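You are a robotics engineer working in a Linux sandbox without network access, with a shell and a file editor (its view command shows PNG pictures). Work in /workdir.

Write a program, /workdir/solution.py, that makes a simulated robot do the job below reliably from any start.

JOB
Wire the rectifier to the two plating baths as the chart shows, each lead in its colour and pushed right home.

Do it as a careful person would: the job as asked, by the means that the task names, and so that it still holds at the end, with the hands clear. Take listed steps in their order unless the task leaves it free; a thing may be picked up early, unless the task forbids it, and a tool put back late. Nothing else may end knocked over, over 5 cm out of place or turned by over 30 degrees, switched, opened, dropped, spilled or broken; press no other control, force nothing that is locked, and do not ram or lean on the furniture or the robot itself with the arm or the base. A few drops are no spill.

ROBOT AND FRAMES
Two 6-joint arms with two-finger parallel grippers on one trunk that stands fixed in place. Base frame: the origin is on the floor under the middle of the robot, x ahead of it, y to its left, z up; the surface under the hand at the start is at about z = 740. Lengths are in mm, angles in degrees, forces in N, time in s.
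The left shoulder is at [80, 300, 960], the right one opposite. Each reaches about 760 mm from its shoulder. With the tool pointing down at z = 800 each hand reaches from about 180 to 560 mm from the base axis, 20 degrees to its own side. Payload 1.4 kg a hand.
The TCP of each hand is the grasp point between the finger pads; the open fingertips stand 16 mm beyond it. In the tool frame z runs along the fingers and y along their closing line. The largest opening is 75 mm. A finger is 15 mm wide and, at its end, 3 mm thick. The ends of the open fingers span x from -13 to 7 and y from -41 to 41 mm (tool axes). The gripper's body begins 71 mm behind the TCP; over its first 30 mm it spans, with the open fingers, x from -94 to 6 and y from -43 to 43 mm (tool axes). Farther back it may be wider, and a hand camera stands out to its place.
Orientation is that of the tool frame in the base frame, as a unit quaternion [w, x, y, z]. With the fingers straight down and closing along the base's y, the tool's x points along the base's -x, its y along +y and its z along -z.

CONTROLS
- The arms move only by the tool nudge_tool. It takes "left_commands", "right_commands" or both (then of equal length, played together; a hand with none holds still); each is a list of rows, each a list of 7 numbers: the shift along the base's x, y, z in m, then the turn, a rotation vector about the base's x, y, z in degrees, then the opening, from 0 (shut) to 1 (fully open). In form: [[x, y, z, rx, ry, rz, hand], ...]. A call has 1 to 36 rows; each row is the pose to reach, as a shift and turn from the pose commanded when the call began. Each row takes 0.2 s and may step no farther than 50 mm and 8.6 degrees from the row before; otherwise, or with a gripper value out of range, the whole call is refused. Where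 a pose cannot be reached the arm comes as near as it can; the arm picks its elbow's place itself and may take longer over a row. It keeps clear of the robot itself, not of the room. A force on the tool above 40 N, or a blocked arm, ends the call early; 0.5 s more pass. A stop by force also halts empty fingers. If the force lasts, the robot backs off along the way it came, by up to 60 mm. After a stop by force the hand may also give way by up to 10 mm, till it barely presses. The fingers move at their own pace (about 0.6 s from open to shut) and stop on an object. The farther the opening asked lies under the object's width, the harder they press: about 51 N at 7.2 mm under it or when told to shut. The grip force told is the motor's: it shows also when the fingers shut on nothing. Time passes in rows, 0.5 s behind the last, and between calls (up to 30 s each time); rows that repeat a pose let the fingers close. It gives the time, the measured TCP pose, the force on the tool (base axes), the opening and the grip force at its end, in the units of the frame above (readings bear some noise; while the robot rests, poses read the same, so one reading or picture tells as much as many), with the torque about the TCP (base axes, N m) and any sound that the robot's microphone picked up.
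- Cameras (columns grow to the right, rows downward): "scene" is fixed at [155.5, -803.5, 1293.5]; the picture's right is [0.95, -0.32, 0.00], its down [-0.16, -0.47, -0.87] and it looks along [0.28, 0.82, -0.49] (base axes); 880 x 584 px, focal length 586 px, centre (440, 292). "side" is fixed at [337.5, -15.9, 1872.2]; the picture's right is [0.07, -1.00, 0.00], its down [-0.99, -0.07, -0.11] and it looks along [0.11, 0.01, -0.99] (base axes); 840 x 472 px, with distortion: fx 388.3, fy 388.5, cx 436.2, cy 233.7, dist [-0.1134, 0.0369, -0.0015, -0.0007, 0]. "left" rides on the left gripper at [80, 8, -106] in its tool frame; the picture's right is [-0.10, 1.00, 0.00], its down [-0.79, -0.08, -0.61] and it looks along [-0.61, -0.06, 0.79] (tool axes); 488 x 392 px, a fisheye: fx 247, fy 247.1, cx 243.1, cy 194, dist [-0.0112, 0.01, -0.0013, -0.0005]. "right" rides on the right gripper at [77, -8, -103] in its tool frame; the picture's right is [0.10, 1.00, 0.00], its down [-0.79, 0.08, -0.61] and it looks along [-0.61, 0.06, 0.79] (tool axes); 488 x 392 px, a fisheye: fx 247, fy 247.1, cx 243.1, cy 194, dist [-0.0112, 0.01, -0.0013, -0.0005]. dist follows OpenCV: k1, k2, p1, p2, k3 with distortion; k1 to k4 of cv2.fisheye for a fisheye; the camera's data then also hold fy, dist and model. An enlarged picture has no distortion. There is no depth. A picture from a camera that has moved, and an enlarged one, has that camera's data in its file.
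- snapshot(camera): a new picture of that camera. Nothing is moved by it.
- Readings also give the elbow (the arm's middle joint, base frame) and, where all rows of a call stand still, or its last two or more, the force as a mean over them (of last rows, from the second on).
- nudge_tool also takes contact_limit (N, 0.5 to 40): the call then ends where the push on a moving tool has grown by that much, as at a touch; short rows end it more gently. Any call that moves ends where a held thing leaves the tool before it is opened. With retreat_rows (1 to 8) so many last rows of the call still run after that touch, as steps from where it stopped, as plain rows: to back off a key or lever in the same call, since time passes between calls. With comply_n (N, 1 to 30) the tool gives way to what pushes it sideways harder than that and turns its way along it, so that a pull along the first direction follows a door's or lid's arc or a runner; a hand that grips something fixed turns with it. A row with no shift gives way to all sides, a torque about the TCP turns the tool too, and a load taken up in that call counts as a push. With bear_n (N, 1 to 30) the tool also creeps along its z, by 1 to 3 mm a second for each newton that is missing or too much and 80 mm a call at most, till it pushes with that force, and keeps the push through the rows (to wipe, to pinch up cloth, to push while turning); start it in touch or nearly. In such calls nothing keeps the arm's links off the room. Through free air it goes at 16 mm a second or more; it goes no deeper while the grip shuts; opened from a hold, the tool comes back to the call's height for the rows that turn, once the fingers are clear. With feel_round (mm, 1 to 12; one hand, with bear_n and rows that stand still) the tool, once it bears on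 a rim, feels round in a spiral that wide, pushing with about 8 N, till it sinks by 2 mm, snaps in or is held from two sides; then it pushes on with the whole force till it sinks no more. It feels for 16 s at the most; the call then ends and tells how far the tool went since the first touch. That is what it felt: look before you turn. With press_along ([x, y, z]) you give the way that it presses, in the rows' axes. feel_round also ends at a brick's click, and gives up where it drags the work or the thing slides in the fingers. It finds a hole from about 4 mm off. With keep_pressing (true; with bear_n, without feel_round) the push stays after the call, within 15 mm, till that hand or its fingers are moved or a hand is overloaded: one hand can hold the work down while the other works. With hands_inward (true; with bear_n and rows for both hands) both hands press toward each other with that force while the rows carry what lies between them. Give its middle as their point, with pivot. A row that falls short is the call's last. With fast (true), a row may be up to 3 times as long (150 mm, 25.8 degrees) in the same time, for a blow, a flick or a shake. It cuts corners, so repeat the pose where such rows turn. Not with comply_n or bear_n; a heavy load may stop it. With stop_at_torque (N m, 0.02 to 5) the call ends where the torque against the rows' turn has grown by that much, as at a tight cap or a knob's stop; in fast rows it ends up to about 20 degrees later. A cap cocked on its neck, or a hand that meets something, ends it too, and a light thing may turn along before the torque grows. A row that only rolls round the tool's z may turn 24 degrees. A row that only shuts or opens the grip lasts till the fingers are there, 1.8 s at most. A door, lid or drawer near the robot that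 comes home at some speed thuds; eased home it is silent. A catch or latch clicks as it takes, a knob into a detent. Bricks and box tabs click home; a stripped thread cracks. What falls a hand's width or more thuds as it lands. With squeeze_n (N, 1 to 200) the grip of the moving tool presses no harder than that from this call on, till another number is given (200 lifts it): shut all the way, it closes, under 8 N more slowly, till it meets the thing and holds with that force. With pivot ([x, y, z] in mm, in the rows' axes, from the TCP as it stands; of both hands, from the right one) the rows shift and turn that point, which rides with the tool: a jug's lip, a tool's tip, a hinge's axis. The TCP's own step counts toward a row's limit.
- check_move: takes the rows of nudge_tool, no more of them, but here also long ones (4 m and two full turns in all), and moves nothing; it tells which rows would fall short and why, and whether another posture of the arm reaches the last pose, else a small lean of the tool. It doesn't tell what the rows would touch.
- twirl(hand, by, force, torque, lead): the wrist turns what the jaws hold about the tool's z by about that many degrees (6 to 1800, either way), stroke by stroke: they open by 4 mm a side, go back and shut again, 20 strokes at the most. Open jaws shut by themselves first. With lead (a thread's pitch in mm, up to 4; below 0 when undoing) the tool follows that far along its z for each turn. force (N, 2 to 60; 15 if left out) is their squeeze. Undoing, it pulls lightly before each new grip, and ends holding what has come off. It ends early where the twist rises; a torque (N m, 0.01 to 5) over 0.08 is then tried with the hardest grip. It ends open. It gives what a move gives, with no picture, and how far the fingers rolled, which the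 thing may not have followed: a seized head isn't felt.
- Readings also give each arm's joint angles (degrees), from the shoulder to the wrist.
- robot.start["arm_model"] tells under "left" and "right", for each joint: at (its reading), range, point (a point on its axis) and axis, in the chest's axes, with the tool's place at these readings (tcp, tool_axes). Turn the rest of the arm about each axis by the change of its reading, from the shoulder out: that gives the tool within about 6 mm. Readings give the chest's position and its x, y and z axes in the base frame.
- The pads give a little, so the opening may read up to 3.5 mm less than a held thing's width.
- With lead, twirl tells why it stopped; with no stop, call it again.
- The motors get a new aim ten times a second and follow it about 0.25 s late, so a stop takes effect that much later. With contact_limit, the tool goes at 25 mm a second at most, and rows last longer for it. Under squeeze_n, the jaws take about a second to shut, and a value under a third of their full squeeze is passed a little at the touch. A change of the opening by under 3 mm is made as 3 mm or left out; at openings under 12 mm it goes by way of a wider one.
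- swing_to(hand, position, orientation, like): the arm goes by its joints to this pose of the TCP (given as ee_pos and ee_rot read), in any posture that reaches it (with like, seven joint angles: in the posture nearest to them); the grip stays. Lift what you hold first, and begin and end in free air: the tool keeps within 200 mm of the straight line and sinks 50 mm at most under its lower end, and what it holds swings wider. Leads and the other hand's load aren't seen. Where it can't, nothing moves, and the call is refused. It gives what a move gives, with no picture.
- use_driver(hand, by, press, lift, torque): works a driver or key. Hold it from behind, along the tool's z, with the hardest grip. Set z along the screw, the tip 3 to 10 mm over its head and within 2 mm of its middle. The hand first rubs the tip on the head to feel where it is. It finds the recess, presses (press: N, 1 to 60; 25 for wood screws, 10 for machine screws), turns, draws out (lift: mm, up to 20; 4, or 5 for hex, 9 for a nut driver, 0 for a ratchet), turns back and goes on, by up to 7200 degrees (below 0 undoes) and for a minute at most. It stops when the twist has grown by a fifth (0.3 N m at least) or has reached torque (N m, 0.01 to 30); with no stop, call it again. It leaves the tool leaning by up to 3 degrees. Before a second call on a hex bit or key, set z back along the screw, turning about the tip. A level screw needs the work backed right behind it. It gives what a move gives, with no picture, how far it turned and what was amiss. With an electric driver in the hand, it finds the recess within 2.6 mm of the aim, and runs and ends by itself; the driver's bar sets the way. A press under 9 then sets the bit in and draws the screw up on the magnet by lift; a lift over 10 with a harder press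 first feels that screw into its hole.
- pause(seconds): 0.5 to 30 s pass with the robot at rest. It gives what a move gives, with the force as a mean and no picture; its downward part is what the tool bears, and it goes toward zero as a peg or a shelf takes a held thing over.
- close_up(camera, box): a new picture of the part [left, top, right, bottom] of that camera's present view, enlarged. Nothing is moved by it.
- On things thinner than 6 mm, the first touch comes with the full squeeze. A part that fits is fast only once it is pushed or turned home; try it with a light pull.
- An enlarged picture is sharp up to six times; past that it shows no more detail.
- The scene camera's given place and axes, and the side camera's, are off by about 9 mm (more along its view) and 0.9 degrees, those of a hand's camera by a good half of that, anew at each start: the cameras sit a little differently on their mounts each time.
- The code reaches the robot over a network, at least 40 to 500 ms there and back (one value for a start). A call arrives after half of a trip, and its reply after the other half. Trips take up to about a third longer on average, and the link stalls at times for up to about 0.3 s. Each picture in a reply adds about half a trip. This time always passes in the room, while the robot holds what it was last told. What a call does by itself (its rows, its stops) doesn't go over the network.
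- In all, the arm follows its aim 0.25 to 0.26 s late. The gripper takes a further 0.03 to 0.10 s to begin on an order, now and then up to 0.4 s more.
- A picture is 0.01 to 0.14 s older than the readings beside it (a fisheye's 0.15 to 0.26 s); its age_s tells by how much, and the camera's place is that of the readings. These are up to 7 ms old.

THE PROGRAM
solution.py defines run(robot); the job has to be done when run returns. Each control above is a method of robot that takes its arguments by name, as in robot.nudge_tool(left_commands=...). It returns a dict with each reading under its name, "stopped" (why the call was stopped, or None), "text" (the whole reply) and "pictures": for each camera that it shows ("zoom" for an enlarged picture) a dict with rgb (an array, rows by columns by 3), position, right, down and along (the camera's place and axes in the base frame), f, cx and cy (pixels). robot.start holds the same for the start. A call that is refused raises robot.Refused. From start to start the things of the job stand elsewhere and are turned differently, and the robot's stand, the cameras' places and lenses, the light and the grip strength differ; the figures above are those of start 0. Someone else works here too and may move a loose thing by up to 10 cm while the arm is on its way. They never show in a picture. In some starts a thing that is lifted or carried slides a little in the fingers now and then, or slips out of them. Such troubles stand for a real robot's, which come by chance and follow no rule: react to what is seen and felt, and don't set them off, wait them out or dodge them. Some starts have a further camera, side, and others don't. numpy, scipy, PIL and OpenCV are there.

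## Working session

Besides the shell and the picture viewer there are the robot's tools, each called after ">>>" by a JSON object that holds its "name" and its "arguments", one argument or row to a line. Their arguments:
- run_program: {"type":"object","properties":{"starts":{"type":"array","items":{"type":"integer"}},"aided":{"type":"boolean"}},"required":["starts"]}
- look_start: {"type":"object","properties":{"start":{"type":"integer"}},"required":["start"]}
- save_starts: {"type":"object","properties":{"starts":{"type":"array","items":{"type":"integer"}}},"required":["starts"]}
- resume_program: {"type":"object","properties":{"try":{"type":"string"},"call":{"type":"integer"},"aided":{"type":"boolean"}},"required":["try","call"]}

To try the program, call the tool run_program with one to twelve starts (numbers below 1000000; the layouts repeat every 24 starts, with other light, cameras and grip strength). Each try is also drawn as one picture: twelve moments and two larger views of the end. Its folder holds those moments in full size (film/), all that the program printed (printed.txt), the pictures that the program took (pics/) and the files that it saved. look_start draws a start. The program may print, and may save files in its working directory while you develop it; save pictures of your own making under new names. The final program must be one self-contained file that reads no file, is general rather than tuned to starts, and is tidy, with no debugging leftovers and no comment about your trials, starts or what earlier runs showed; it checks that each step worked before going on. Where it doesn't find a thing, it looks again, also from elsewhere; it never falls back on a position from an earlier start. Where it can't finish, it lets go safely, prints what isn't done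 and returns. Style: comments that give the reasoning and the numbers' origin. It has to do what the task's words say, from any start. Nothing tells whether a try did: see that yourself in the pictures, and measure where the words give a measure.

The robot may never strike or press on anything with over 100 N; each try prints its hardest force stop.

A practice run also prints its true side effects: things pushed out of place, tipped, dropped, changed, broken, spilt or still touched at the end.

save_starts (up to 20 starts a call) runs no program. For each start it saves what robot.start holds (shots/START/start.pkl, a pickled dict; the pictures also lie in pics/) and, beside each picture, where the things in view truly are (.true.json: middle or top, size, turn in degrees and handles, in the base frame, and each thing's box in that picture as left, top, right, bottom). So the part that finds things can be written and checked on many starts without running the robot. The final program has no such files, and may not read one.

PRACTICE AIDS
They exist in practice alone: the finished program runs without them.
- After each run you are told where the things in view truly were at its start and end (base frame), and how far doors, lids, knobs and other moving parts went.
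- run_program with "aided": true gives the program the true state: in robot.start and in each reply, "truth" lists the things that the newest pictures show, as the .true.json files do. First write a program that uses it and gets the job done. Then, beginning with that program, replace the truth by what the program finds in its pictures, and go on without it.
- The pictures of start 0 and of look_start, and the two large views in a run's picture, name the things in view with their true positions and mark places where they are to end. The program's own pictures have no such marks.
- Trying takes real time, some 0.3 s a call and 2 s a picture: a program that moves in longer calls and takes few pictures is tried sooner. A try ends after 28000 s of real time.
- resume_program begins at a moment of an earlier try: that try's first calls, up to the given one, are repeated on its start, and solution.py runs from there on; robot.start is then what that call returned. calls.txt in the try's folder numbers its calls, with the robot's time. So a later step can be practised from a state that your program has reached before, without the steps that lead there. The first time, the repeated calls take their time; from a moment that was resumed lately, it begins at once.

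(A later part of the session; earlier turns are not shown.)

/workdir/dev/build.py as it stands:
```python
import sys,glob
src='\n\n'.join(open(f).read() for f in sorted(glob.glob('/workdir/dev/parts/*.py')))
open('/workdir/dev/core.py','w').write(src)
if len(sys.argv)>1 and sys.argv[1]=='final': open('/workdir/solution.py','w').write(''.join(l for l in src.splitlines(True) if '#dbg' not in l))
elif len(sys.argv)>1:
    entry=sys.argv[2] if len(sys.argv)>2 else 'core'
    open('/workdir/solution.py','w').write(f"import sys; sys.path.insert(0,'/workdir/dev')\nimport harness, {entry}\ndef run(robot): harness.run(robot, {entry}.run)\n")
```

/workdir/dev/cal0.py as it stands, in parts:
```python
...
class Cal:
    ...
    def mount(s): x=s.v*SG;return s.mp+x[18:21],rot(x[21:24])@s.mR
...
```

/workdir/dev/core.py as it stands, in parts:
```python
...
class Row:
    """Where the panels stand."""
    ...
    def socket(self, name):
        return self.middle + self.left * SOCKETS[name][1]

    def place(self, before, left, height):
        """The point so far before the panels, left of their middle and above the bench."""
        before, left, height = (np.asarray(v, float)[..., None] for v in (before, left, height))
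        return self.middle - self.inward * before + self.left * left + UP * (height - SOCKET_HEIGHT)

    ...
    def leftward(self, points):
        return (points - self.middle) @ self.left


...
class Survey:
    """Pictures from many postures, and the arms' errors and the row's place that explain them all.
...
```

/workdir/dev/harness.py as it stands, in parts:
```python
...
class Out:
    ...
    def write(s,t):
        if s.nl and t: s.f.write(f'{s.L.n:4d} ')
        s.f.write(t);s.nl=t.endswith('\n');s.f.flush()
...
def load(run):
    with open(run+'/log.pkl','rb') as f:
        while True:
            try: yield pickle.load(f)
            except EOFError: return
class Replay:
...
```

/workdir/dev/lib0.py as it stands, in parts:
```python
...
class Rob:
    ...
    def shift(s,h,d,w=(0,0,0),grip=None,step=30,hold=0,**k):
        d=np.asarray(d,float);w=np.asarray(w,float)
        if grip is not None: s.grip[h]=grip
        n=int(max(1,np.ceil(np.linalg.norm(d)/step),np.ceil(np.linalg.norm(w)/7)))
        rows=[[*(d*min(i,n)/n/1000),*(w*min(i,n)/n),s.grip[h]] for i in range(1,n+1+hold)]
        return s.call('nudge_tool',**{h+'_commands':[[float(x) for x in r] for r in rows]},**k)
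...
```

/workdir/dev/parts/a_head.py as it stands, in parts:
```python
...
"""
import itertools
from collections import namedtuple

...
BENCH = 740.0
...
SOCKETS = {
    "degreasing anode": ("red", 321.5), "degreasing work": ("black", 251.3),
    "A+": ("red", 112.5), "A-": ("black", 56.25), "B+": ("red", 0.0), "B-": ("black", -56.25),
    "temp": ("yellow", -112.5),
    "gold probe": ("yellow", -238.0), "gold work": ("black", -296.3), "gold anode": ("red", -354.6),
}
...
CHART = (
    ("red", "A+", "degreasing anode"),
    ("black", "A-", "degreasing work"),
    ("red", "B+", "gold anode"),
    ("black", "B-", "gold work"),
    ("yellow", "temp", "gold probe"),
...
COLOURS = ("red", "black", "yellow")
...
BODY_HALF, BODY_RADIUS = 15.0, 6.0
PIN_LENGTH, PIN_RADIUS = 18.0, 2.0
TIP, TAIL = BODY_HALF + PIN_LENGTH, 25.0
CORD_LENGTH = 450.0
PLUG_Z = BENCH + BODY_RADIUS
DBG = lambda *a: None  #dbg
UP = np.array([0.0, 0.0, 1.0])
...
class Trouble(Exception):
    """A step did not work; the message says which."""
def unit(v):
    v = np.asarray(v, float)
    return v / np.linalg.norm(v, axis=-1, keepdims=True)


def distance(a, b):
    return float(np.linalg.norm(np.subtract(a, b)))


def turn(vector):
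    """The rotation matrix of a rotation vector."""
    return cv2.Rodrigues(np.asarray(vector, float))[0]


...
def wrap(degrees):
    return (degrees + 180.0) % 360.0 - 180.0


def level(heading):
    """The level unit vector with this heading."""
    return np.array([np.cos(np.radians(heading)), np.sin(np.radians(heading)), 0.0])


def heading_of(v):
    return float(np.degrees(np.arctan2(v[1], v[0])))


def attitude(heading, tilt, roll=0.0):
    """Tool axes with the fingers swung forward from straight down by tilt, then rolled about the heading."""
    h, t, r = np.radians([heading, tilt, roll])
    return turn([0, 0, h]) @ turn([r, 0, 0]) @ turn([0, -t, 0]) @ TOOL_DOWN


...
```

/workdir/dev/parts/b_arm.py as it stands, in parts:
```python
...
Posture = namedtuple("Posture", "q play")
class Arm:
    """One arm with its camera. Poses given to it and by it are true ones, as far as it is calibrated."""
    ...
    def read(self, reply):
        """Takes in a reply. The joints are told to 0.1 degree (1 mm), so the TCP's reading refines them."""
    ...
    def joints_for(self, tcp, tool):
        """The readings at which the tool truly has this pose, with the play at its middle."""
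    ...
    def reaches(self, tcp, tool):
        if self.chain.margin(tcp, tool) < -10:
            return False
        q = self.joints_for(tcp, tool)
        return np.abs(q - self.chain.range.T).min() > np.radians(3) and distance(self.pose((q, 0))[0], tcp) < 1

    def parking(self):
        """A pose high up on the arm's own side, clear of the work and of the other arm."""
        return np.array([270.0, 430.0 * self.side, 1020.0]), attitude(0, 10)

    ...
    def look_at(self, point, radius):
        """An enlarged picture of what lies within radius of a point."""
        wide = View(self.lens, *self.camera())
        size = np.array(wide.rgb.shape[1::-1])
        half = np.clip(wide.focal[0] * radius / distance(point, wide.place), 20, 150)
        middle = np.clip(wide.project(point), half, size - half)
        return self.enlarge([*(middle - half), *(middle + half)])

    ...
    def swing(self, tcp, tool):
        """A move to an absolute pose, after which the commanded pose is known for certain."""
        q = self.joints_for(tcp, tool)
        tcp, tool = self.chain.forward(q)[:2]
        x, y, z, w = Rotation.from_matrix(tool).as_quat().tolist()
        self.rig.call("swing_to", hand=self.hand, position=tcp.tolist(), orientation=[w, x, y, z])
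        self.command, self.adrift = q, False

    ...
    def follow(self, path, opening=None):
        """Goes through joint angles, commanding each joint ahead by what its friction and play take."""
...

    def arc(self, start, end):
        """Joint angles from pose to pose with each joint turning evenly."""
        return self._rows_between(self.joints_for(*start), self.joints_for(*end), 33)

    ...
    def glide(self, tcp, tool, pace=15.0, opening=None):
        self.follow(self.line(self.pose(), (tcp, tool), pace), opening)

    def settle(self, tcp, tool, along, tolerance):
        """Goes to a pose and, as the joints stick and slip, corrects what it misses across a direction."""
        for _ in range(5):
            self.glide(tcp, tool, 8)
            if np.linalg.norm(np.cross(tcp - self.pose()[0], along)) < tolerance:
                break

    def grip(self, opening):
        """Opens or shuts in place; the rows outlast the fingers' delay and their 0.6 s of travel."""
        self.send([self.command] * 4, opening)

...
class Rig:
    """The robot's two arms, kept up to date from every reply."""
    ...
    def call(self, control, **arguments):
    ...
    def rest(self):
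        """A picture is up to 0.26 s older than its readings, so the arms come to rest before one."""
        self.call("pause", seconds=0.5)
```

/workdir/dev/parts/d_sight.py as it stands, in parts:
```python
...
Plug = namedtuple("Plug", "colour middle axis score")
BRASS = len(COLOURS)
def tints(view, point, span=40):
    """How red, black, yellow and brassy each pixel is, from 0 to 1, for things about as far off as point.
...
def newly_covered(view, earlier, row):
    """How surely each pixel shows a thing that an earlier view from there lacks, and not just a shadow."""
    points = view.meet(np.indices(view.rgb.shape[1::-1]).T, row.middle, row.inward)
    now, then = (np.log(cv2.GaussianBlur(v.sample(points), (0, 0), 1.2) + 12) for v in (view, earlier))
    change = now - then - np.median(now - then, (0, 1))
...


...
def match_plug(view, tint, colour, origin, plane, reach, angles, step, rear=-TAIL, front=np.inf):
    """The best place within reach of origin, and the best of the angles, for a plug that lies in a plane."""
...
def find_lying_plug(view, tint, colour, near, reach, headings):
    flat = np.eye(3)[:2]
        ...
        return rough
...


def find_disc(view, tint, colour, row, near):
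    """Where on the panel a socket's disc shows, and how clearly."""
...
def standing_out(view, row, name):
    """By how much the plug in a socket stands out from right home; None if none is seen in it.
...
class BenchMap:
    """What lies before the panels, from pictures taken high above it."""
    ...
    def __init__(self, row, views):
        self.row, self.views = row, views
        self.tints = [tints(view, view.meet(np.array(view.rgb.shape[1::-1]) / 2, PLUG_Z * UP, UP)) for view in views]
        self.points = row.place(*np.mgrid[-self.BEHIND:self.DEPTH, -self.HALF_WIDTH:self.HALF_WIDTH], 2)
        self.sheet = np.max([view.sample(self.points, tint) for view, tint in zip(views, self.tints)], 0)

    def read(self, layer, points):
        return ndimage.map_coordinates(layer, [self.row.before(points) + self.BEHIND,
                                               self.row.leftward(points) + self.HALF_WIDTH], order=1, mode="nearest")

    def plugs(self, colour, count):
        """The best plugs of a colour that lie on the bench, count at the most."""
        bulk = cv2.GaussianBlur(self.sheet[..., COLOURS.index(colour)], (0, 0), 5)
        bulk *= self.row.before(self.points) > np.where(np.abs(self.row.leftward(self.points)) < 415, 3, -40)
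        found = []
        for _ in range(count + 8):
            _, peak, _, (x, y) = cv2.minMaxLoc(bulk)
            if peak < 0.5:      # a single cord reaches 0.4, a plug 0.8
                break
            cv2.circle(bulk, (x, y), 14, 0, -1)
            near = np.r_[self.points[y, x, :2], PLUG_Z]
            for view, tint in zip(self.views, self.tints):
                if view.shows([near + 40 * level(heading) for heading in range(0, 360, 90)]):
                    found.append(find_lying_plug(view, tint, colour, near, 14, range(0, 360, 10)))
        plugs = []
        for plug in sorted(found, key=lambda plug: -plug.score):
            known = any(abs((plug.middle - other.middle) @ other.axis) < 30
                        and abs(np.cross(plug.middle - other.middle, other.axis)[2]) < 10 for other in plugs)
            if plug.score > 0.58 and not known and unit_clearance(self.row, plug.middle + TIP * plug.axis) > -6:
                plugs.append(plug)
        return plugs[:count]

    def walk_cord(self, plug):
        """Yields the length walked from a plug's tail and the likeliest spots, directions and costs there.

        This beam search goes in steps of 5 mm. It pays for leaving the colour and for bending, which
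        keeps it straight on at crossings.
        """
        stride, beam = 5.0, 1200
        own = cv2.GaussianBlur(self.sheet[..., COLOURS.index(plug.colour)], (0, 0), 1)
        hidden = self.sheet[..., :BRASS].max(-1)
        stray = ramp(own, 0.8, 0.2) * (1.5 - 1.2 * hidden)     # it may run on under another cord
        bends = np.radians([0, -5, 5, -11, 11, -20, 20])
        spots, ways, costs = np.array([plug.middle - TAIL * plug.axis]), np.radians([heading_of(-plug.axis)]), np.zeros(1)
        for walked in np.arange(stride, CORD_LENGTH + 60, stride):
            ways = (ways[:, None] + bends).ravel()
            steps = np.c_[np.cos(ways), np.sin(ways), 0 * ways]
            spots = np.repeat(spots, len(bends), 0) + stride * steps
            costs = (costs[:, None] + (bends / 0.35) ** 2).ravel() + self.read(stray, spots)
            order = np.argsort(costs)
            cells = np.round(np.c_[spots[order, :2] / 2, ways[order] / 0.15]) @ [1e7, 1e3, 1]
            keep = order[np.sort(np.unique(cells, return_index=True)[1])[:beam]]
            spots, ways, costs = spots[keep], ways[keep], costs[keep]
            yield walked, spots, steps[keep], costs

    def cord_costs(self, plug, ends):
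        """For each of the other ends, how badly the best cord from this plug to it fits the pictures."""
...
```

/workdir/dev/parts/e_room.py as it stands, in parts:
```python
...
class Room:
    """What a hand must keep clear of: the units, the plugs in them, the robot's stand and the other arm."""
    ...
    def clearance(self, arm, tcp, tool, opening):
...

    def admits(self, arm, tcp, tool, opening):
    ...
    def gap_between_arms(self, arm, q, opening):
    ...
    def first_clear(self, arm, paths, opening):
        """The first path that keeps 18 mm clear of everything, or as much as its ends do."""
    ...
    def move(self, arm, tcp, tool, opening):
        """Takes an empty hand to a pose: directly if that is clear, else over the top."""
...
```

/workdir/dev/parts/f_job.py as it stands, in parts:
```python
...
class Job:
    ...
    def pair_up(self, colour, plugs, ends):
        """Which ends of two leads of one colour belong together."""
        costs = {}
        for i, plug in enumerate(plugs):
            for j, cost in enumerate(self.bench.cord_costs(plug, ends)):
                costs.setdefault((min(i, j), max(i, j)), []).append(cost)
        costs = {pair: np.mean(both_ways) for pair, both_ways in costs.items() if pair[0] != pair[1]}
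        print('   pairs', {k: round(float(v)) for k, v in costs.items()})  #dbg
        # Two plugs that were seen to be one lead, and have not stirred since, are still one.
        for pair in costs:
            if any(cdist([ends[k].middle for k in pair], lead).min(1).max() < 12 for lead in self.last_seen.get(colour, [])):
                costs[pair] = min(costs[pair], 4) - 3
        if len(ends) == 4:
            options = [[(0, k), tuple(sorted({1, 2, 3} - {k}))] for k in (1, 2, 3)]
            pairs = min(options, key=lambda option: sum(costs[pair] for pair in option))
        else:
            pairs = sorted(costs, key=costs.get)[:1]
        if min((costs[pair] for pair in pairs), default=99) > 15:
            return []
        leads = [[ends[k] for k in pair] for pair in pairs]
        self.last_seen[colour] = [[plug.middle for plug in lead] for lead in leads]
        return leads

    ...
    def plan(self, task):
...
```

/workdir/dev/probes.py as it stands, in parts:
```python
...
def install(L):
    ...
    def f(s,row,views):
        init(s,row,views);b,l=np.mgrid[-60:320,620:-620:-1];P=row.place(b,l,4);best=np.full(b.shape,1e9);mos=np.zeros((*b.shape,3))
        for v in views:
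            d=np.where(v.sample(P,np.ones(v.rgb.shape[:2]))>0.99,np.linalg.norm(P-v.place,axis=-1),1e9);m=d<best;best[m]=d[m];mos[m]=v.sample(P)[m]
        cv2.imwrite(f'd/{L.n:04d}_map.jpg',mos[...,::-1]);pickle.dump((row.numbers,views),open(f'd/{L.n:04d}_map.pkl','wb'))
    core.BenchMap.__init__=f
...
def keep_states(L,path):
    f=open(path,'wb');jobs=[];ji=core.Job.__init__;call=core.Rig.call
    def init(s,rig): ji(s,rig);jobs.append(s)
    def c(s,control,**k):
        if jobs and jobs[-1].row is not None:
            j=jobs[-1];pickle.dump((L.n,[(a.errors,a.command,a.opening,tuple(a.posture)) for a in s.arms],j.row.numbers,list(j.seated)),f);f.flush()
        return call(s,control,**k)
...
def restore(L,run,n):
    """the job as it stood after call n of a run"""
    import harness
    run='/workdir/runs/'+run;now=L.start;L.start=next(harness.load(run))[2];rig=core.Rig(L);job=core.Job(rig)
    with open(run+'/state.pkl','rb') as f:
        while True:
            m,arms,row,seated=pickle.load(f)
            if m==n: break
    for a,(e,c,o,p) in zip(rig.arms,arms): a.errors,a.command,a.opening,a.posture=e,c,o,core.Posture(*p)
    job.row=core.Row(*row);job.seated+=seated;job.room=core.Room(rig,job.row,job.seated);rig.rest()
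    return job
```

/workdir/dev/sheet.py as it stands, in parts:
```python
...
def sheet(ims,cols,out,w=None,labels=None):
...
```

```bash
cd /workdir && cp dev/parts/f_job.py dev/f_job_old.txt && rm dev/parts/f_job.py && cat > dev/parts/f_hold.py <<'E'
# ---------------------------------------------------------------------------------------------------
# Taking hold of a plug
# ---------------------------------------------------------------------------------------------------
# The fingers' front edges slope at 45 degrees. Tilted by 42 they stand nearly upright, which keeps
# them 8 mm off the rectifier's top edge, and the camera behind them still clears the bench.
TILT = 42.0
OPENING = 22.0      # 5 mm to spare on each side, yet narrow enough to get in between neighbours
HOVER = 55.0
SET_BACK = 10.5     # of the fingers' lowest corners behind the body's middle; 14 mm of it stay free

# How the hand stands to the plug. A yaw of 180 takes it from the pin's side.
Hold = namedtuple("Hold", "tilt yaw roll")


def hold_cost(hold):
    return (hold.roll / 16) ** 2 + (wrap(2 * hold.yaw) / 20) ** 2


# Where reach or a panel forbids a square hold, the fingers come askew and right the plug as they shut.
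PLUGGING_HOLDS = sorted((Hold(TILT, yaw, roll) for yaw in (0, 7, -7, 14, -14, 21, -21)
                         for roll in (0, 8, -8, 16, -16, 23, -23, 30, -30)), key=hold_cost)
SHIFTING_HOLDS = sorted((Hold(tilt, yaw + skew, roll) for tilt in (10, TILT) for yaw in (0, 180)
                         for skew in (0, 20, -20) for roll in (0, 16, -16, 30, -30)), key=hold_cost)
CORD_HOLDS = [hold for hold in SHIFTING_HOLDS if hold.roll == 0]


def holding_pose(plug, hold, lift=0.0):
    """The hand's pose that holds a lying plug, fingertips 1 mm over the bench, or lift mm back from there."""
    heading, yaw, roll = np.radians([heading_of(plug.axis), hold.yaw, hold.roll])
    frame = turn([0, 0, heading]) @ turn([roll, 0, 0]) @ turn([0, 0, yaw])
    tool = frame @ attitude(0, hold.tilt)
    # The fingers' lowest corners go as far past the plug's axis as the lower one has room for.
    depth = (BODY_RADIUS - 1 - 9.5 * abs(np.sin(roll))) / np.cos(roll)
    corner = plug.middle - (SET_BACK - 4) * plug.axis + frame @ [-4, 0, lift - depth]   # the pads bear 4 mm ahead
    return corner - tool @ Arm.FINGERTIPS.mean(0), tool


def find_hold(room, arm, plug, holds):
    return next((hold for hold in holds if all(room.admits(arm, *holding_pose(plug, hold, lift), OPENING)
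                                               for lift in (0, HOVER, HOVER / 2))), None)


def holds_plug(arm):
    """The 12 mm body reads 11 between the pads; a sleeve reads less, a cord caught with it more."""
    return 10.0 < arm.width < 12.3


def holds_cord(arm):
    return 1.0 < arm.width < 5.0


def check_held(arm, holds=holds_plug):
    if not holds(arm):
        raise Trouble(f"the {arm.hand} hand has no proper hold (opening {arm.width} mm)")


CARRY_BEFORE, CARRY_HEIGHT = 125.0, 78.0    # of the TCP: the pin passes over the plugs that are in


def carry(room, arm, tcp, tool):
    """Carries a lead's end to above a pose, low over the bench and by a lane between panels and stand."""
    row, start, end = room.row, arm.pose(), (np.r_[tcp[:2], BENCH + CARRY_HEIGHT], tool)

    def paths():
        for higher, farther, between in itertools.product((0, 40, 90), (0, 30, -20, 60), (arm.line, arm.arc)):
            on, off = ((row.place(CARRY_BEFORE + farther, row.leftward(p), CARRY_HEIGHT + higher), axes)
                       for p, axes in (start, end))
            yield arm.line(start, on, 20) + between(on, off, 22) + arm.line(off, end, 20)

    arm.follow(room.first_clear(arm, paths(), arm.width))
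E
cat > dev/parts/g_plug.py <<'E'
# ---------------------------------------------------------------------------------------------------
# Plugging in
# ---------------------------------------------------------------------------------------------------
# A plug in the fingers: its pin's tip in tool axes, and the tilt of the hand that sets the pin level.
Grip = namedtuple("Grip", "tip tilt")


def square_grip(tilt):
    return Grip(Arm.FINGERTIPS.mean(0) + attitude(0, tilt).T @ [TIP + SET_BACK, 0, BODY_RADIUS - 1], tilt)


class Plugging:
    """One arm at work on one socket, while the other arm's camera looks on."""

    STAND_OFF = 14.0    # from there the onlooker sees the pin against the white panel, beside the disc
    # Under a push the wrist bends, unseen by its readings: mm and degrees for each N.
    GIVE, NOD = 0.22, 0.07
    FLUSH = 0.8         # twice the scatter of standing_out

    def __init__(self, room, arm, name):
        self.room, self.row, self.rig = room, room.row, room.rig
        self.arm, self.onlooker = arm, room.rig.other(arm)
        self.name, self.colour, self.hole = name, SOCKETS[name][0], room.row.socket(name)
        self.axes = np.array([self.row.inward, self.row.left, UP])
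        self.grip = square_grip(TILT)
        # Rolling the hand about the pin, toward its own shoulder, lets it reach farther across. A push
        # needs some reach beyond the pin's length.
        self.cost = np.inf
        for self.roll in np.array([0, -12, -24]) * arm.side:
            if arm.reaches(*self.pose(-80)) and arm.reaches(*self.pose(50)):
                self.cost = abs(self.roll) / 12 + distance(arm.chain.points[0], self.hole) / 200
                break

    def pose(self, depth, rock=0.0, height=0.0):
        """The hand's pose with the pin level, or rocked up about its tip, and that tip so deep in the hole."""
        tool = attitude(self.row.heading, self.grip.tilt + rock, self.roll)
        return self.hole + np.dot([depth, 0, height], self.axes) - tool @ self.grip.tip, tool

    def tip(self):
        """Where the readings put the pin's tip: how deep, and how far left of and above the hole."""
        tcp, tool = self.arm.pose()
        return self.axes @ (tcp + tool @ self.grip.tip - self.hole)

    def insert(self):
        """True once the held plug is in and let go; False with it still held, clear of the panel."""
        gate = self.pose(47 - CARRY_BEFORE, height=20)
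        carry(self.room, self.arm, *gate)
        check_held(self.arm)
        bare = self.look_from(55)
        for _ in range(3):
            if not self.line_up(bare):
                break
            if self.find_hole():
                self.push_home()
                return True
        self.arm.glide(*gate, 12)
        self.room.move(self.onlooker, *self.onlooker.parking(), 75)
        return False

    # ---- looking on
    def look(self):
        self.rig.rest()
        return self.onlooker.look_at(self.hole - 22 * self.row.inward, 45)

    def look_from(self, angle):
        """Looks from about that angle to the pin, and from high enough to see over the neighbouring plugs."""
        onlooker, room = self.onlooker, self.room
        for away, more in itertools.product((380, 430, 490), (0, 8, -8)):
            heading = self.row.heading - (angle + more) * onlooker.side
            tool = attitude(heading, 32)
            camera = self.hole - 22 * self.row.inward + away * unit(UP / 3 - level(heading))
            tcp = camera - tool @ (onlooker.mount[0] * [1, 0, 1])
            if (room.admits(onlooker, tcp, tool, 75)
                    and room.gap_between_arms(onlooker, onlooker.joints_for(tcp, tool), 75) > 45):
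                room.move(onlooker, tcp, tool, 75)
                return self.look()
        raise Trouble(f"the {onlooker.hand} hand has no place to look on from")

    def line_up(self, bare):
        """Holds the plug before its socket and measures how it sits in the fingers; False if too badly."""
        hole, colour, usual = self.hole, self.colour, square_grip(TILT)
        disc, clarity = find_disc(bare, tints(bare, hole), colour, self.row, hole)
        for _ in range(3):
            self.arm.glide(*self.pose(-self.STAND_OFF), 8)
            view = self.look()
            check_held(self.arm)
            tint = tints(view, hole, 100) * newly_covered(view, bare, self.row)[..., None]
            if clarity > 0.5:
                view.place = view.place + hole - disc   # so the pin is measured against the socket itself
            tcp, tool = self.arm.pose()
            plane = (tool @ attitude(0, TILT).T).T[::2]     # ahead and up, midway between the pads
            plug = match_plug(view, tint, colour, tcp + tool @ usual.tip - TIP * plane[0], plane, 14,
                              range(-48, 49, 6), 0.5, rear=4)
            angle = heading_of(plane @ plug.axis)
            plug = match_plug(view, tint, colour, plug.middle, plane, 1.6, angle + np.arange(-4, 4.1), 0.2, rear=4)
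            assumed = self.grip
            self.grip = Grip(tool.T @ (plug.middle + TIP * plug.axis - tcp), TILT - heading_of(plane @ plug.axis))
            print('   held', attitude(0, TILT) @ (self.grip.tip - usual.tip), round(self.grip.tilt, 1), round(plug.score, 2), 'disc', disc - hole, round(clarity, 2), 'room', round(self.room.clearance(self.arm, *self.pose(PIN_LENGTH), 12), 1)); DBG('held', view, plug, hole)  #dbg
            # Two thirds of the pin are enough to hold the plug while the hand takes a better grip.
            if plug.score < 0.5 or abs(self.grip.tilt - TILT) > 14 or self.room.clearance(
                    self.arm, *self.pose(12), 12) < 0:
                return False
            if distance(self.grip.tip, assumed.tip) < 5:
                return True
        return False

    # ---- pushing
    def press(self, steps):
        """Steps of (depth, rock, force along the pin, to the left and upward)."""
        self.arm.press([(*self.pose(depth, rock), np.dot(force, self.axes)) for depth, rock, force in steps])
        check_held(self.arm)

    def find_hole(self):
        """True once the pin is 6 mm in.

        The round tip finds the hole by itself from 1 mm off. From farther, it is led round on the disc
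        under a light push, by a sideways force that grows until it overcomes friction.
        """
        self.arm.settle(*self.pose(-3), self.row.inward, 0.8)
        print('   lined', self.tip())  #dbg
        self.press([(depth, 0, [push, 0, 0]) for depth, push in ((-1.5, 0), (0, 0), (1.5, 1.5), (3, 3), (5, 4))])
        print('   touch', self.tip())  #dbg
        for sway in (0, 1.8, 2.5, 3.2, 4.0):
            depth = self.tip()[0]
            if depth > 6:
                break
            circle = [(depth - 1, 0, [2, *(sway * level(angle)[:2] * [1, 1.2])]) for angle in range(0, 360, 45) if sway]
            self.press(circle + [(depth + 1, 0, [4, 0, 0]), (depth + 4, 0, [5, 0, 0])])
            print('   sway', sway, self.tip())  #dbg
        return self.tip()[0] > 6

    def push_home(self):
        """Pushes a pin that is in its hole as far as it will go, and lets go whatever happens."""
        print('   in ', self.arm.hand, self.tip())  #dbg
        try:
            self.rock_in()
        except Trouble as trouble:
            print(f"The push at {self.name} was broken off: {trouble}.")
        # Leaving upward and back takes the fingers off the plug without touching its cord.
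        self.arm.grip(OPENING + 4)
        tcp, tool = self.arm.pose()
        self.arm.glide(tcp + tool @ attitude(0, TILT).T @ [-25, 0, 45], tool, 12)

    def rock_in(self):
        """The pin slides freely for 13 mm. Beyond, it jams unless true to a degree, so it is rocked.

        Each stroke pushes a little harder, and swings as far as the last one on that side found to be
        free. The snap comes 3 mm short of home, so the strokes go on until a pair of them gains nothing.
        """
        depth, *aside = self.tip()
        self.grip = self.grip._replace(tip=self.grip.tip - self.arm.pose()[1].T @ (aside @ self.axes[1:]))
        self.rig.snapped, begun_in = False, depth > 14
        self.press([(d, 0, [6, 0, 0]) for d in np.linspace(depth, max(depth, 14), 4)])
        depths, rock, swing = [self.tip()[0] - self.GIVE * 6], 0.0, {1: 1.8, -1: 1.8}
        for side, push in zip(itertools.cycle((1, -1)), np.minimum(np.arange(11, 31, 1.5), 24)):
            rocks = np.linspace(rock, side * swing[side], 6)[1:]
            self.press([(depths[-1] + 1, angle + self.NOD * push, [push, 0, 0]) for angle in rocks])
            rock = rocks[-1]
            swing[side] += np.clip(0.5 - side * self.arm.torque @ self.row.left, -0.6, 0.4)     # it binds at 0.5 N m
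            depths.append(self.tip()[0] - self.GIVE * push)
            print('   push', push, round(rock, 1), self.tip() - [self.GIVE * push, 0, 0], self.arm.torque)  #dbg
            stalled = len(depths) > 2 and depths[-1] - depths[-3] < 0.6
            cramped = self.room.clearance(self.arm, *self.pose(depths[-1]), 12) < 1
            if cramped or stalled and (self.rig.snapped or begun_in and push > 19):
                break
        self.press([(depths[-1] + 1, self.NOD * push, [push, 0, 0]), (depths[-1], 0, [0, 0, 0])])

    # ---- checking
    def make_sure(self, view):
        """By how much the plug stands out in the end, after up to two more pushes; None if it is not in."""
        out = self.measure(view)
        for _ in range(2):
            if out is None or out < self.FLUSH:
                break
            self.push_again(out)
            out = self.measure(self.look())
        return out

    def measure(self, view):
        """A cord may hide the plug or blur its outline, so a bad finding is checked from another angle."""
        outs = [standing_out(view, self.row, self.name)]
        DBG('home', view, None)  #dbg
        if outs[0] is None or outs[0] > self.FLUSH:
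            outs.append(standing_out(self.look_from(66), self.row, self.name))
        print('   out', self.name, [o and round(o, 1) for o in outs])  #dbg
        return min((out for out in outs if out is not None), default=None)

    def push_again(self, out):
        """Takes a fresh grip on a plug that stands out; it lets the hand lean back a little more."""
        arm, depth = self.arm, PIN_LENGTH - out
        self.grip = square_grip(TILT + 2)
        above = self.pose(depth - 25, height=45)
        self.room.move(arm, *above, OPENING + 4)
        if arm.adrift:
            arm.swing(*above)
        arm.glide(*self.pose(depth - 1, height=15), 10)
        arm.settle(*self.pose(depth), self.row.left, 1.2)
        arm.grip(0)
        self.push_home()
E
cat > dev/parts/h_job.py <<'E'
# ---------------------------------------------------------------------------------------------------
# Choosing the next step
# ---------------------------------------------------------------------------------------------------
# One end of a lead, the socket for it, the lead's other end, and how little this is wished for now.
Task = namedtuple("Task", "plug socket mate cost")
# How a task is taken on. The way is "plug", or else "shift" or "tug", which only bring the plug to a
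# better place, by its body or by its cord. The handle is the plug, or a stand-in for it on the cord.
Plan = namedtuple("Plan", "task way arm handle hold cost")


class Planner:
    """Decides from the latest map of the bench which end to take next, and how."""

    def __init__(self, room):
        self.room, self.row, self.seated = room, room.row, room.seated
        self.setbacks = []      # the places where a plug has been reached for before
        self.last_seen = {}
        self.bench = None

    def setbacks_at(self, plug):
        return sum(distance(place, plug.middle) < 20 for place in self.setbacks)

    def choose(self, bench):
        self.bench = bench
        loose = [plug for colour in COLOURS for plug in bench.plugs(
            colour, sum(kind == colour and name not in self.seated for name, (kind, _) in SOCKETS.items()))]
        print('   loose', *[f'{p.colour[0]}({self.row.before(p.middle):.0f},{p.middle[1]:.0f},h{heading_of(p.axis):.0f},{p.score:.2f})' for p in loose])  #dbg
        tasks = [task for colour in COLOURS for task in self.tasks(colour, loose)]
        plans = [plan for task in tasks for plan in self.plans(task)]
        if min((plan.cost for plan in plans), default=np.inf) > 14:
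            plans += [plan for task in tasks for plan in self.tugs(task)]
        if not plans:
            raise Trouble("no loose plug is in sight and in reach")
        for p in sorted(plans, key=lambda plan: plan.cost)[:4]: print('   plan', p.way, p.handle.middle[:2].round(), p.task.socket, p.arm.hand, tuple(p.hold), round(p.cost, 1))  #dbg
        return min(plans, key=lambda plan: plan.cost)

    def tasks(self, colour, loose):
        """What may be done next with the leads of a colour. One lead is finished before its twin is begun."""
        lines = [line[1:] for line in CHART if line[0] == colour and not set(line[1:]) <= set(self.seated)]
        begun = [(a, b) for line in lines for a, b in (line, line[::-1]) if a in self.seated]
        plugs = [plug for plug in loose if plug.colour == colour]
        fixed = [Plug(colour, self.row.socket(name) - BODY_HALF * self.row.inward, self.row.inward, 1.0)
                 for name, _ in begun]
        ends = plugs + fixed
        leads = self.pair_up(colour, plugs, ends) if len(lines) > 1 else [ends] if len(ends) == 2 else []
        if begun:
            return [Task(plug, name, mate, self.hindrance([name], [plug], loose) - 1)
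                    for plug, mate in leads for end, (_, name) in zip(fixed, begun) if mate is end]
        # The lead farther left takes the line farther left, and so do its ends, so that cords do not
        # loop. Leads near the panels go first, before others are laid over them.
        lines.sort(key=lambda line: SOCKETS[line[1]][1])
        leads.sort(key=lambda lead: sum(self.row.leftward(plug.middle) for plug in lead))
        tasks = []
        for lead, line in zip(leads, lines):
            lead = sorted(lead, key=lambda plug: self.row.leftward(plug.middle))
            line = sorted(line, key=lambda name: SOCKETS[name][1])
            cost = min(self.row.before(plug.middle) for plug in lead) / 40
            for k in (0, 1):
                hindrance = self.hindrance([line[k]], [lead[k]], loose) + self.hindrance([line[1 - k]], lead, loose)
                tasks.append(Task(lead[k], line[k], lead[1 - k], cost + hindrance))
        return tasks

    def hindrance(self, names, gone, loose):
        """A plug in a socket bars the hand from plugs lying under it; that is worse than one shift."""
        return 11 * any(self.row.before(plug.middle) < 75 and abs(self.row.leftward(plug.middle) - SOCKETS[name][1]) < 80
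                        for name in names for plug in loose if not any(plug is other for other in gone))

    def pair_up(self, colour, plugs, ends):
        """Which ends of two leads of one colour belong together."""
        costs = {}
        for i, plug in enumerate(plugs):
            for j, cost in enumerate(self.bench.cord_costs(plug, ends)):
                costs.setdefault((min(i, j), max(i, j)), []).append(cost)
        costs = {pair: np.mean(both_ways) for pair, both_ways in costs.items() if pair[0] != pair[1]}
        print('   pairs', colour, {k: round(float(v)) for k, v in costs.items()})  #dbg
        # Two plugs that were seen to be one lead, and have not stirred since, are still one.
        for pair, lead in itertools.product(costs, self.last_seen.get(colour, [])):
            if cdist([ends[k].middle for k in pair], lead).min(1).max() < 12:
                costs[pair] = min(costs[pair], 4) - 3
        if len(plugs) == 4:
            options = [[(0, k), tuple(sorted({1, 2, 3} - {k}))] for k in (1, 2, 3)]
        else:
            options = [[a, b] for a, b in itertools.combinations(costs, 2) if len({*a, *b}) == 4]
        pairs = min(options or [[pair] for pair in costs], key=lambda option: sum(map(costs.get, option)), default=[])
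        if min(map(costs.get, pairs), default=99) > 15:
            return []
        leads = [[ends[k] for k in pair] for pair in pairs]
        self.last_seen[colour] = [[plug.middle for plug in lead] for lead in leads]
        return leads

    def plans(self, task):
        for arm in self.room.rig.arms:
            for way, holds, cost in (("plug", PLUGGING_HOLDS, Plugging(self.room, arm, task.socket).cost),
                                     ("shift", SHIFTING_HOLDS, 9)):
                hold = find_hold(self.room, arm, task.plug, holds) if cost < np.inf else None
                if hold:
                    cost += task.cost + hold_cost(hold) + (3 if way == "plug" else 1.5) * self.setbacks_at(task.plug)
                    yield Plan(task, way, arm, task.plug, hold, cost)

    def tugs(self, task):
        """Plans to take a plug that the fingers cannot get at by a bare stretch of its cord."""
        for walked, spots, steps, costs in self.bench.walk_cord(task.plug):
            if walked > 200 or costs[0] > 10:
                return
            if walked % 20 == 0:
                handle = task.plug._replace(middle=spots[0] - SET_BACK * steps[0], axis=-steps[0])
                cost = task.cost + 12 + walked / 80 + 20 * self.bench.clutter(spots[0]) + 2 * self.setbacks_at(handle)
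                for arm in self.room.rig.arms:
                    hold = find_hold(self.room, arm, handle, CORD_HOLDS)
                    if hold:
                        yield Plan(task, "tug", arm, handle, hold, cost + hold_cost(hold))

    def bare_spot(self, plan, hold):
        """Where to lay a held handle so that its plug lies clear and can be taken to its socket."""
        task, arm, row = plan.task, plan.arm, self.row
        tcp, tool = arm.pose()
        heading, overhang = heading_of(-tool[:, 0]) - hold.yaw, distance(task.plug.middle, plan.handle.middle)
        spots = []
        for before, aside, swing in itertools.product(range(110, 201, 30), range(-320, 321, 40), range(-180, 180, 30)):
            handle = task.plug._replace(middle=row.place(before, row.leftward(tcp) + aside, BODY_RADIUS),
                                        axis=level(heading + swing))
            plug = handle._replace(middle=handle.middle + overhang * handle.axis)
            toward_mate = task.mate.middle - handle.middle
            taut = task.mate.middle[2] > PLUG_Z + 10 and np.linalg.norm(toward_mate) > CORD_LENGTH - 30 - overhang
            if 105 < row.before(plug.middle) < 215 and not taut:
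                # A cord that leaves toward its other end is hardly bent, and will not spring away.
                spots.append((20 * self.bench.clutter(plug.middle) + abs(aside) / 150 + abs(swing) / 90
                              + unit(toward_mate) @ plug.axis, handle, plug))
        takers = [taker for taker in self.room.rig.arms if Plugging(self.room, taker, task.socket).cost < np.inf]
        fallback = None
        for _, handle, plug in sorted(spots, key=lambda spot: spot[0]):
            if find_hold(self.room, arm, handle, [hold]):
                if any(find_hold(self.room, taker, plug, PLUGGING_HOLDS[:1]) for taker in takers):
                    return handle
                fallback = fallback or handle
        if fallback is None:
            raise Trouble("there is no place to lay the plug down")
        return fallback


# ---------------------------------------------------------------------------------------------------
# The job
# ---------------------------------------------------------------------------------------------------
class Job:
    ROUNDS = 22         # ten plugs, and room for shifting, slips and misses

    def __init__(self, rig, row):
        self.rig, self.row = rig, row
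        self.seated = {}    # the sockets that have their plug, and by how much it was seen to stand out
        self.room = Room(rig, row, self.seated)
        self.planner = Planner(self.room)

    def run(self):
        for round_number in range(self.ROUNDS):
            try:
                if self.rig.popped or len(self.seated) == len(SOCKETS):
                    self.inspect()
                if len(self.seated) == len(SOCKETS):
                    return
                self.carry_out(self.planner.choose(self.look_over(round_number)))
            except Trouble as trouble:
                print(f"Starting this step over: {trouble}.")
                for arm in self.rig.arms:
                    self.let_go(arm)

    def look_over(self, round_number):
        """Maps the bench, from a slightly different place each time so that nothing stays hidden."""
        spread = (250, 215, 285)[round_number % 3]
        self.raise_hands(lambda arm: (self.row.place(200, spread * arm.side, 290), attitude(0, 10)))
        self.rig.rest()
        return BenchMap(self.row, [arm.look_at(self.row.place(135, left * arm.side, 0), 180)
                                   for arm in self.rig.arms for left in (spread - 115, spread + 110)])

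    def carry_out(self, plan):
        other = self.rig.other(plan.arm)
        self.room.move(other, *other.parking(), 75)
        hold = self.pick(plan)
        plugging = Plugging(self.room, plan.arm, plan.task.socket)
        if plan.way == "plug" and plugging.insert():
            self.seated[plugging.name] = np.inf
            self.note(plugging.name, plugging.make_sure(plugging.look()))
        else:
            self.lay_down(plan, hold)

    def note(self, name, out):
        if out is None:
            del self.seated[name]
            print(f"There is no plug in {name}.")
        else:
            self.seated[name] = out
            print(f"The {SOCKETS[name][0]} plug is " + ("home" if out < Plugging.FLUSH else f"{out:.1f} mm short of home") + f" in {name}.")

    def inspect(self):
        """Looks at every plug again, since work on later leads may have tugged at earlier ones."""
        for arm in self.rig.arms:
            self.raise_hands(Arm.parking)
            for name in [name for name in SOCKETS if name in self.seated and (SOCKETS[name][1] + 1) * arm.side > 0]:
                plugging = Plugging(self.room, arm, name)
                self.note(name, plugging.make_sure(plugging.look_from(55)))
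        self.rig.popped = False

    # ---- fetching
    def pick(self, plan):
        arm, handle, hold = plan.arm, plan.handle, plan.hold
        # After a miss here the fingers stay higher, above a cord that may lie alongside the plug. For a
        # cord they go right down onto the bench.
        lift = -2.5 if plan.way == "tug" else (0.0, 3.5, 1.5)[self.planner.setbacks_at(handle) % 3]
        holds = holds_cord if plan.way == "tug" else holds_plug
        self.planner.setbacks.append(handle.middle)
        arm.grip(OPENING)
        self.room.move(arm, *holding_pose(handle, hold, HOVER), OPENING)
        if plan.way != "tug":
            handle = self.look_closer(arm, handle)
            hold = find_hold(self.room, arm, handle, sorted(
                (other for other in (PLUGGING_HOLDS if plan.way == "plug" else SHIFTING_HOLDS)
                 if other.tilt == hold.tilt and abs(other.yaw - hold.yaw) < 45), key=hold_cost))
            if not hold:
                raise Trouble(f"there is no room to take the {handle.colour} plug")
        arm.settle(*holding_pose(handle, hold, 16), UP, 1.2)
        arm.glide(*holding_pose(handle, hold, lift), 5)
        print('   down', attitude(heading_of(handle.axis), 0).T @ (arm.pose()[0] - holding_pose(handle, hold, lift)[0]) * [-1, 1, -1], tuple(hold), lift)  #dbg
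        arm.grip(0)
        print('   shut', attitude(heading_of(handle.axis), 0).T @ (arm.pose()[0] - holding_pose(handle, hold, lift)[0]) * [-1, 1, -1], arm.width)  #dbg
        # Drawing the plug back as it rises slips it out from under any cord that lies across it. Even
        # with a poor hold that is worth doing, as the plug then lies differently for the next try.
        tcp, tool = holding_pose(handle, hold, 6)
        drawn = (tcp - 30 * handle.axis - max(0.0, 30 * -handle.axis @ self.row.inward) * self.row.inward, tool)
        if not self.room.admits(arm, *drawn, 12):
            drawn = (tcp, tool)
        raised = (drawn[0] + holding_pose(handle, hold, HOVER)[0] - tcp, tool)
        path = arm.line(arm.pose(), drawn, 10)
        if not holds(arm):
            arm.follow(path)
            check_held(arm, holds)
            path = []
        arm.follow(path + arm.line(drawn, raised, 15))
        check_held(arm, holds)
        return hold

    def look_closer(self, arm, plug):
        """The plug as the hand above it sees it."""
        self.rig.rest()
        view = arm.look_at(plug.middle, 60)
        seen = find_lying_plug(view, tints(view, plug.middle), plug.colour, plug.middle, 12,
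                               heading_of(plug.axis) + np.arange(-20, 21, 10))
        print('   hover', seen.middle - plug.middle, round(wrap(heading_of(seen.axis) - heading_of(plug.axis)), 1), round(seen.score, 2)); DBG('hover', view, seen)  #dbg
        if seen.score < 0.5:
            raise Trouble(f"the {plug.colour} plug is not where it was seen")
        # The view is flat, so an error in the hand's height looks like a shift along the bench. The
        # plug is taken to be on the line of sight, near where the map has it.
        ray = unit(seen.middle - view.place)
        return seen._replace(middle=seen.middle + np.clip(0.8 * (plug.middle - seen.middle) @ ray, -5, 3) * ray)

    def lay_down(self, plan, hold):
        arm, hold = plan.arm, Hold(hold.tilt, 180 * round(hold.yaw / 180), 0)
        spot = self.planner.bare_spot(plan, hold)
        print('   lay down', spot.middle, heading_of(spot.axis))  #dbg
        carry(self.room, arm, *holding_pose(spot, hold))
        arm.glide(*holding_pose(spot, hold, 2.5), 10)
        arm.grip(OPENING)
        arm.glide(*holding_pose(spot, hold, HOVER))

    # ---- clearing off
    def raise_hands(self, pose_for):
        """The hand that is farther out on its own side goes first, and so makes room for the other."""
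        for arm in sorted(self.rig.arms, key=lambda arm: arm.side * (arm.pose()[0] - pose_for(arm)[0])[1]):
            self.room.move(arm, *pose_for(arm), max(arm.opening, OPENING))

    def let_go(self, arm):
        """Sets down whatever a hand still holds, and lifts it off the bench. Each part is tried regardless."""
        tcp, tool = arm.pose()
        if arm.opening == 0 and arm.width > 1 and tcp[2] > BENCH + 35:
            with contextlib.suppress(Trouble):
                for height in (tcp[2] - BENCH, 25):
                    arm.glide(self.row.place(max(self.row.before(tcp), 110), self.row.leftward(tcp), height), tool, 10)
        with contextlib.suppress(Trouble):
            arm.grip(max(arm.opening, OPENING))
        tcp = arm.pose()[0]
        if tcp[2] < BENCH + 70:
            with contextlib.suppress(Trouble):
                arm.glide(tcp + HOVER * unit(np.cross(tool[:, 1], np.cross(UP, tool[:, 1]))), tool)


def run(robot):
    rig, seated = Rig(robot), {}
    try:
        job = Job(rig, Survey(rig).run())
        seated = job.seated
        job.run()
        job.raise_hands(Arm.parking)
    except Trouble as trouble:
        print(f"Stopped: {trouble}.")
    undone = [name for name in SOCKETS if seated.get(name, np.inf) >= Plugging.FLUSH]
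    print(f"Not done: no plug is right home in {', '.join(undone)}." if undone else "All five leads are plugged in.")
E
python3 - <<'E'
def sub(p,*pairs):
    s=open(p).read()
    for a,b in pairs:
        assert a in s,(p,a);s=s.replace(a,b)
    open(p,'w').write(s)
sub('dev/parts/a_head.py',('import itertools\n','import contextlib\nimport itertools\n'))
sub('dev/parts/b_arm.py',('def arc(self, start, end):','def arc(self, start, end, pace=33.0):'),('self.joints_for(*end), 33)','self.joints_for(*end), pace)'),
('''        self.rig.call("swing_to", hand=self.hand, position=tcp.tolist(), orientation=[w, x, y, z])''',
'''        self.rig.call("swing_to", hand=self.hand, position=tcp.tolist(), orientation=[w, x, y, z],
                      like=np.insert(np.degrees(q), 2, 0).tolist())'''))
sub('dev/parts/d_sight.py',('''tint) for view, tint in zip(views, self.tints)], 0)
''','''tint) for view, tint in zip(views, self.tints)], 0)
        self.covered = self.sheet[..., :BRASS].max(-1)
        self.crowding = cv2.GaussianBlur(self.covered, (0, 0), 12)
'''),('''    def plugs(self, colour, count):
        """The best plugs of a colour that lie on the bench, count at the most."""
''','''    def clutter(self, point):
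        """The share of the bench near a point that is covered; a single cord makes 0.15."""
        return self.read(self.crowding, point[None])[0]

    def plugs(self, colour, count):
        """The best plugs of a colour that lie on the bench, count at the most."""
'''),('range(count + 8):','range(count + 8 if count else 0):'),("        hidden = self.sheet[..., :BRASS].max(-1)\n",""),("1.2 * hidden)    ","1.2 * self.covered)"))
sub('dev/parts/h_job.py',('''        if len(plugs) == 4:
            options = [[(0, k), tuple(sorted({1, 2, 3} - {k}))] for k in (1, 2, 3)]
        else:
            options = ''','''        options = '''))
sub('dev/probes.py',("mos[...,::-1])","np.uint8(mos[...,::-1]))"),("def init(s,rig): ji(s,rig)","def init(s,rig,row): ji(s,rig,row)"),("list(j.seated)","dict(j.seated)"),(";job=core.Job(rig)\n","\n"),
("job.row=core.Row(*row);job.seated+=seated;job.room=core.Room(rig,job.row,job.seated);rig.rest()","job=core.Job(rig,core.Row(*row));job.seated.update(seated);rig.rest()"))
E
cat > dev/sub.py <<'E'
def sub(p,*pairs):
    import glob
    p=p if '/' in p else glob.glob(f'/workdir/dev/parts/{p}_*.py')[0];s=open(p).read()
    for a,b in pairs:
        assert a in s,(p,a);s=s.replace(a,b)
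    open(p,'w').write(s)
E
cat > dev/ev3.py <<'E'
import sys;sys.path.insert(0,'/workdir/dev')
from ev1 import *;import io,contextlib
from multiprocessing import Pool
def one(i):
    row,E,V,T=pickle.load(open(f'D/{i}/ov.pkl','rb'));rig=Rig(Replay(f'D/{i}'))
    for a,e in zip(rig.arms,E): a.errors=e
    J=Job(rig,Row(*row));P=J.planner;P.bench=B=BenchMap(J.row,[v for v in V if v.fisheye is None]);o=f'{i}:'
    loose=[p for c,n in zip(COLOURS,(4,4,2)) for p in B.plugs(c,n)]
    with contextlib.redirect_stdout(io.StringIO()): TT=[t for c in COLOURS for t in P.tasks(c,loose)]
    t0=time.time()
    for t in TT:
        p=min(list(P.plans(t)) or list(P.tugs(t)),key=lambda p:p.cost,default=None)
        if not p or p.way!='plug' or hold_cost(p.hold)>2.5: o+=f' [{J.row.before(t.plug.middle):.0f},{t.plug.middle[1]:.0f},h{heading_of(t.plug.axis):.0f}>{t.socket[:6]} '+('NONE' if not p else f"{p.way.upper() if p.way!='plug' else ''}{p.hold.yaw},{p.hold.roll}")+']'
        if p:
            a=p.arm;b=rig.other(a);a.follow=lambda path,o=None:setattr(a,'posture',Posture(path[-1],0));b.posture=Posture(b.joints_for(*b.parking()),0);a.adrift=False
            a.posture=Posture(a.joints_for(J.row.place(200,250*a.side,290),attitude(0,10)),0);a.width=22;st='move'
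            try:
                J.room.move(a,*holding_pose(p.handle,p.hold,HOVER),22);a.width=11;st='carry'
                if p.way=='plug': carry(J.room,a,*Plugging(J.room,a,t.socket).pose(-78,height=20))
                else:
                    h=Hold(p.hold.tilt,180*round(p.hold.yaw/180),0);carry(J.room,a,*holding_pose(P.bare_spot(p,h),h))
            except Trouble as e: o+=f' <{st} {t.socket} {e}>'
    return o+f' {len(TT)} {time.time()-t0:.1f}s'
with Pool(2) as p: print('\n'.join(p.map(one,range(24))))
E
python3 dev/build.py dev && python3 dev/ev3.py
```

```text
0: [198,-221,h-108>gold a SHIFT0,0] [55,308,h112>temp -21,-8] 10 3.0s
1: 10 1.5s
2: [212,-188,h-97>gold w 14,-23] 8 1.4s
3: [17,-414,h-87>gold a 7,23] 10 1.7s
4: 10 1.6s
5: 10 1.5s
6: 10 1.6s
7: [148,265,h107>degrea -14,16] 10 1.7s
8: <carry temp the right hand has no clear way> 10 2.7s
9: 10 1.6s
10: [88,-263,h-104>gold a 21,0] [12,-166,h-85>A+ 21,30] 10 1.8s
11: 10 1.8s
12: [36,-229,h-94>gold a 14,23] [-6,430,h78>degrea -14,-30] 10 1.8s
13: 10 1.5s
14: [255,-287,h-125>gold w 21,-30] [33,196,h100>temp -7,-23] 10 2.0s
15: 10 1.6s
16: 10 2.4s
17: 10 1.6s
18: 10 1.4s
19: 10 1.8s
20: [252,226,h84>degrea -7,30] [168,-239,h-105>gold p 21,-16] 10 1.9s
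21: 10 2.3s
22: [9,383,h77>degrea TUG-20,0] 10 1.9s
23: 10 1.6s
```

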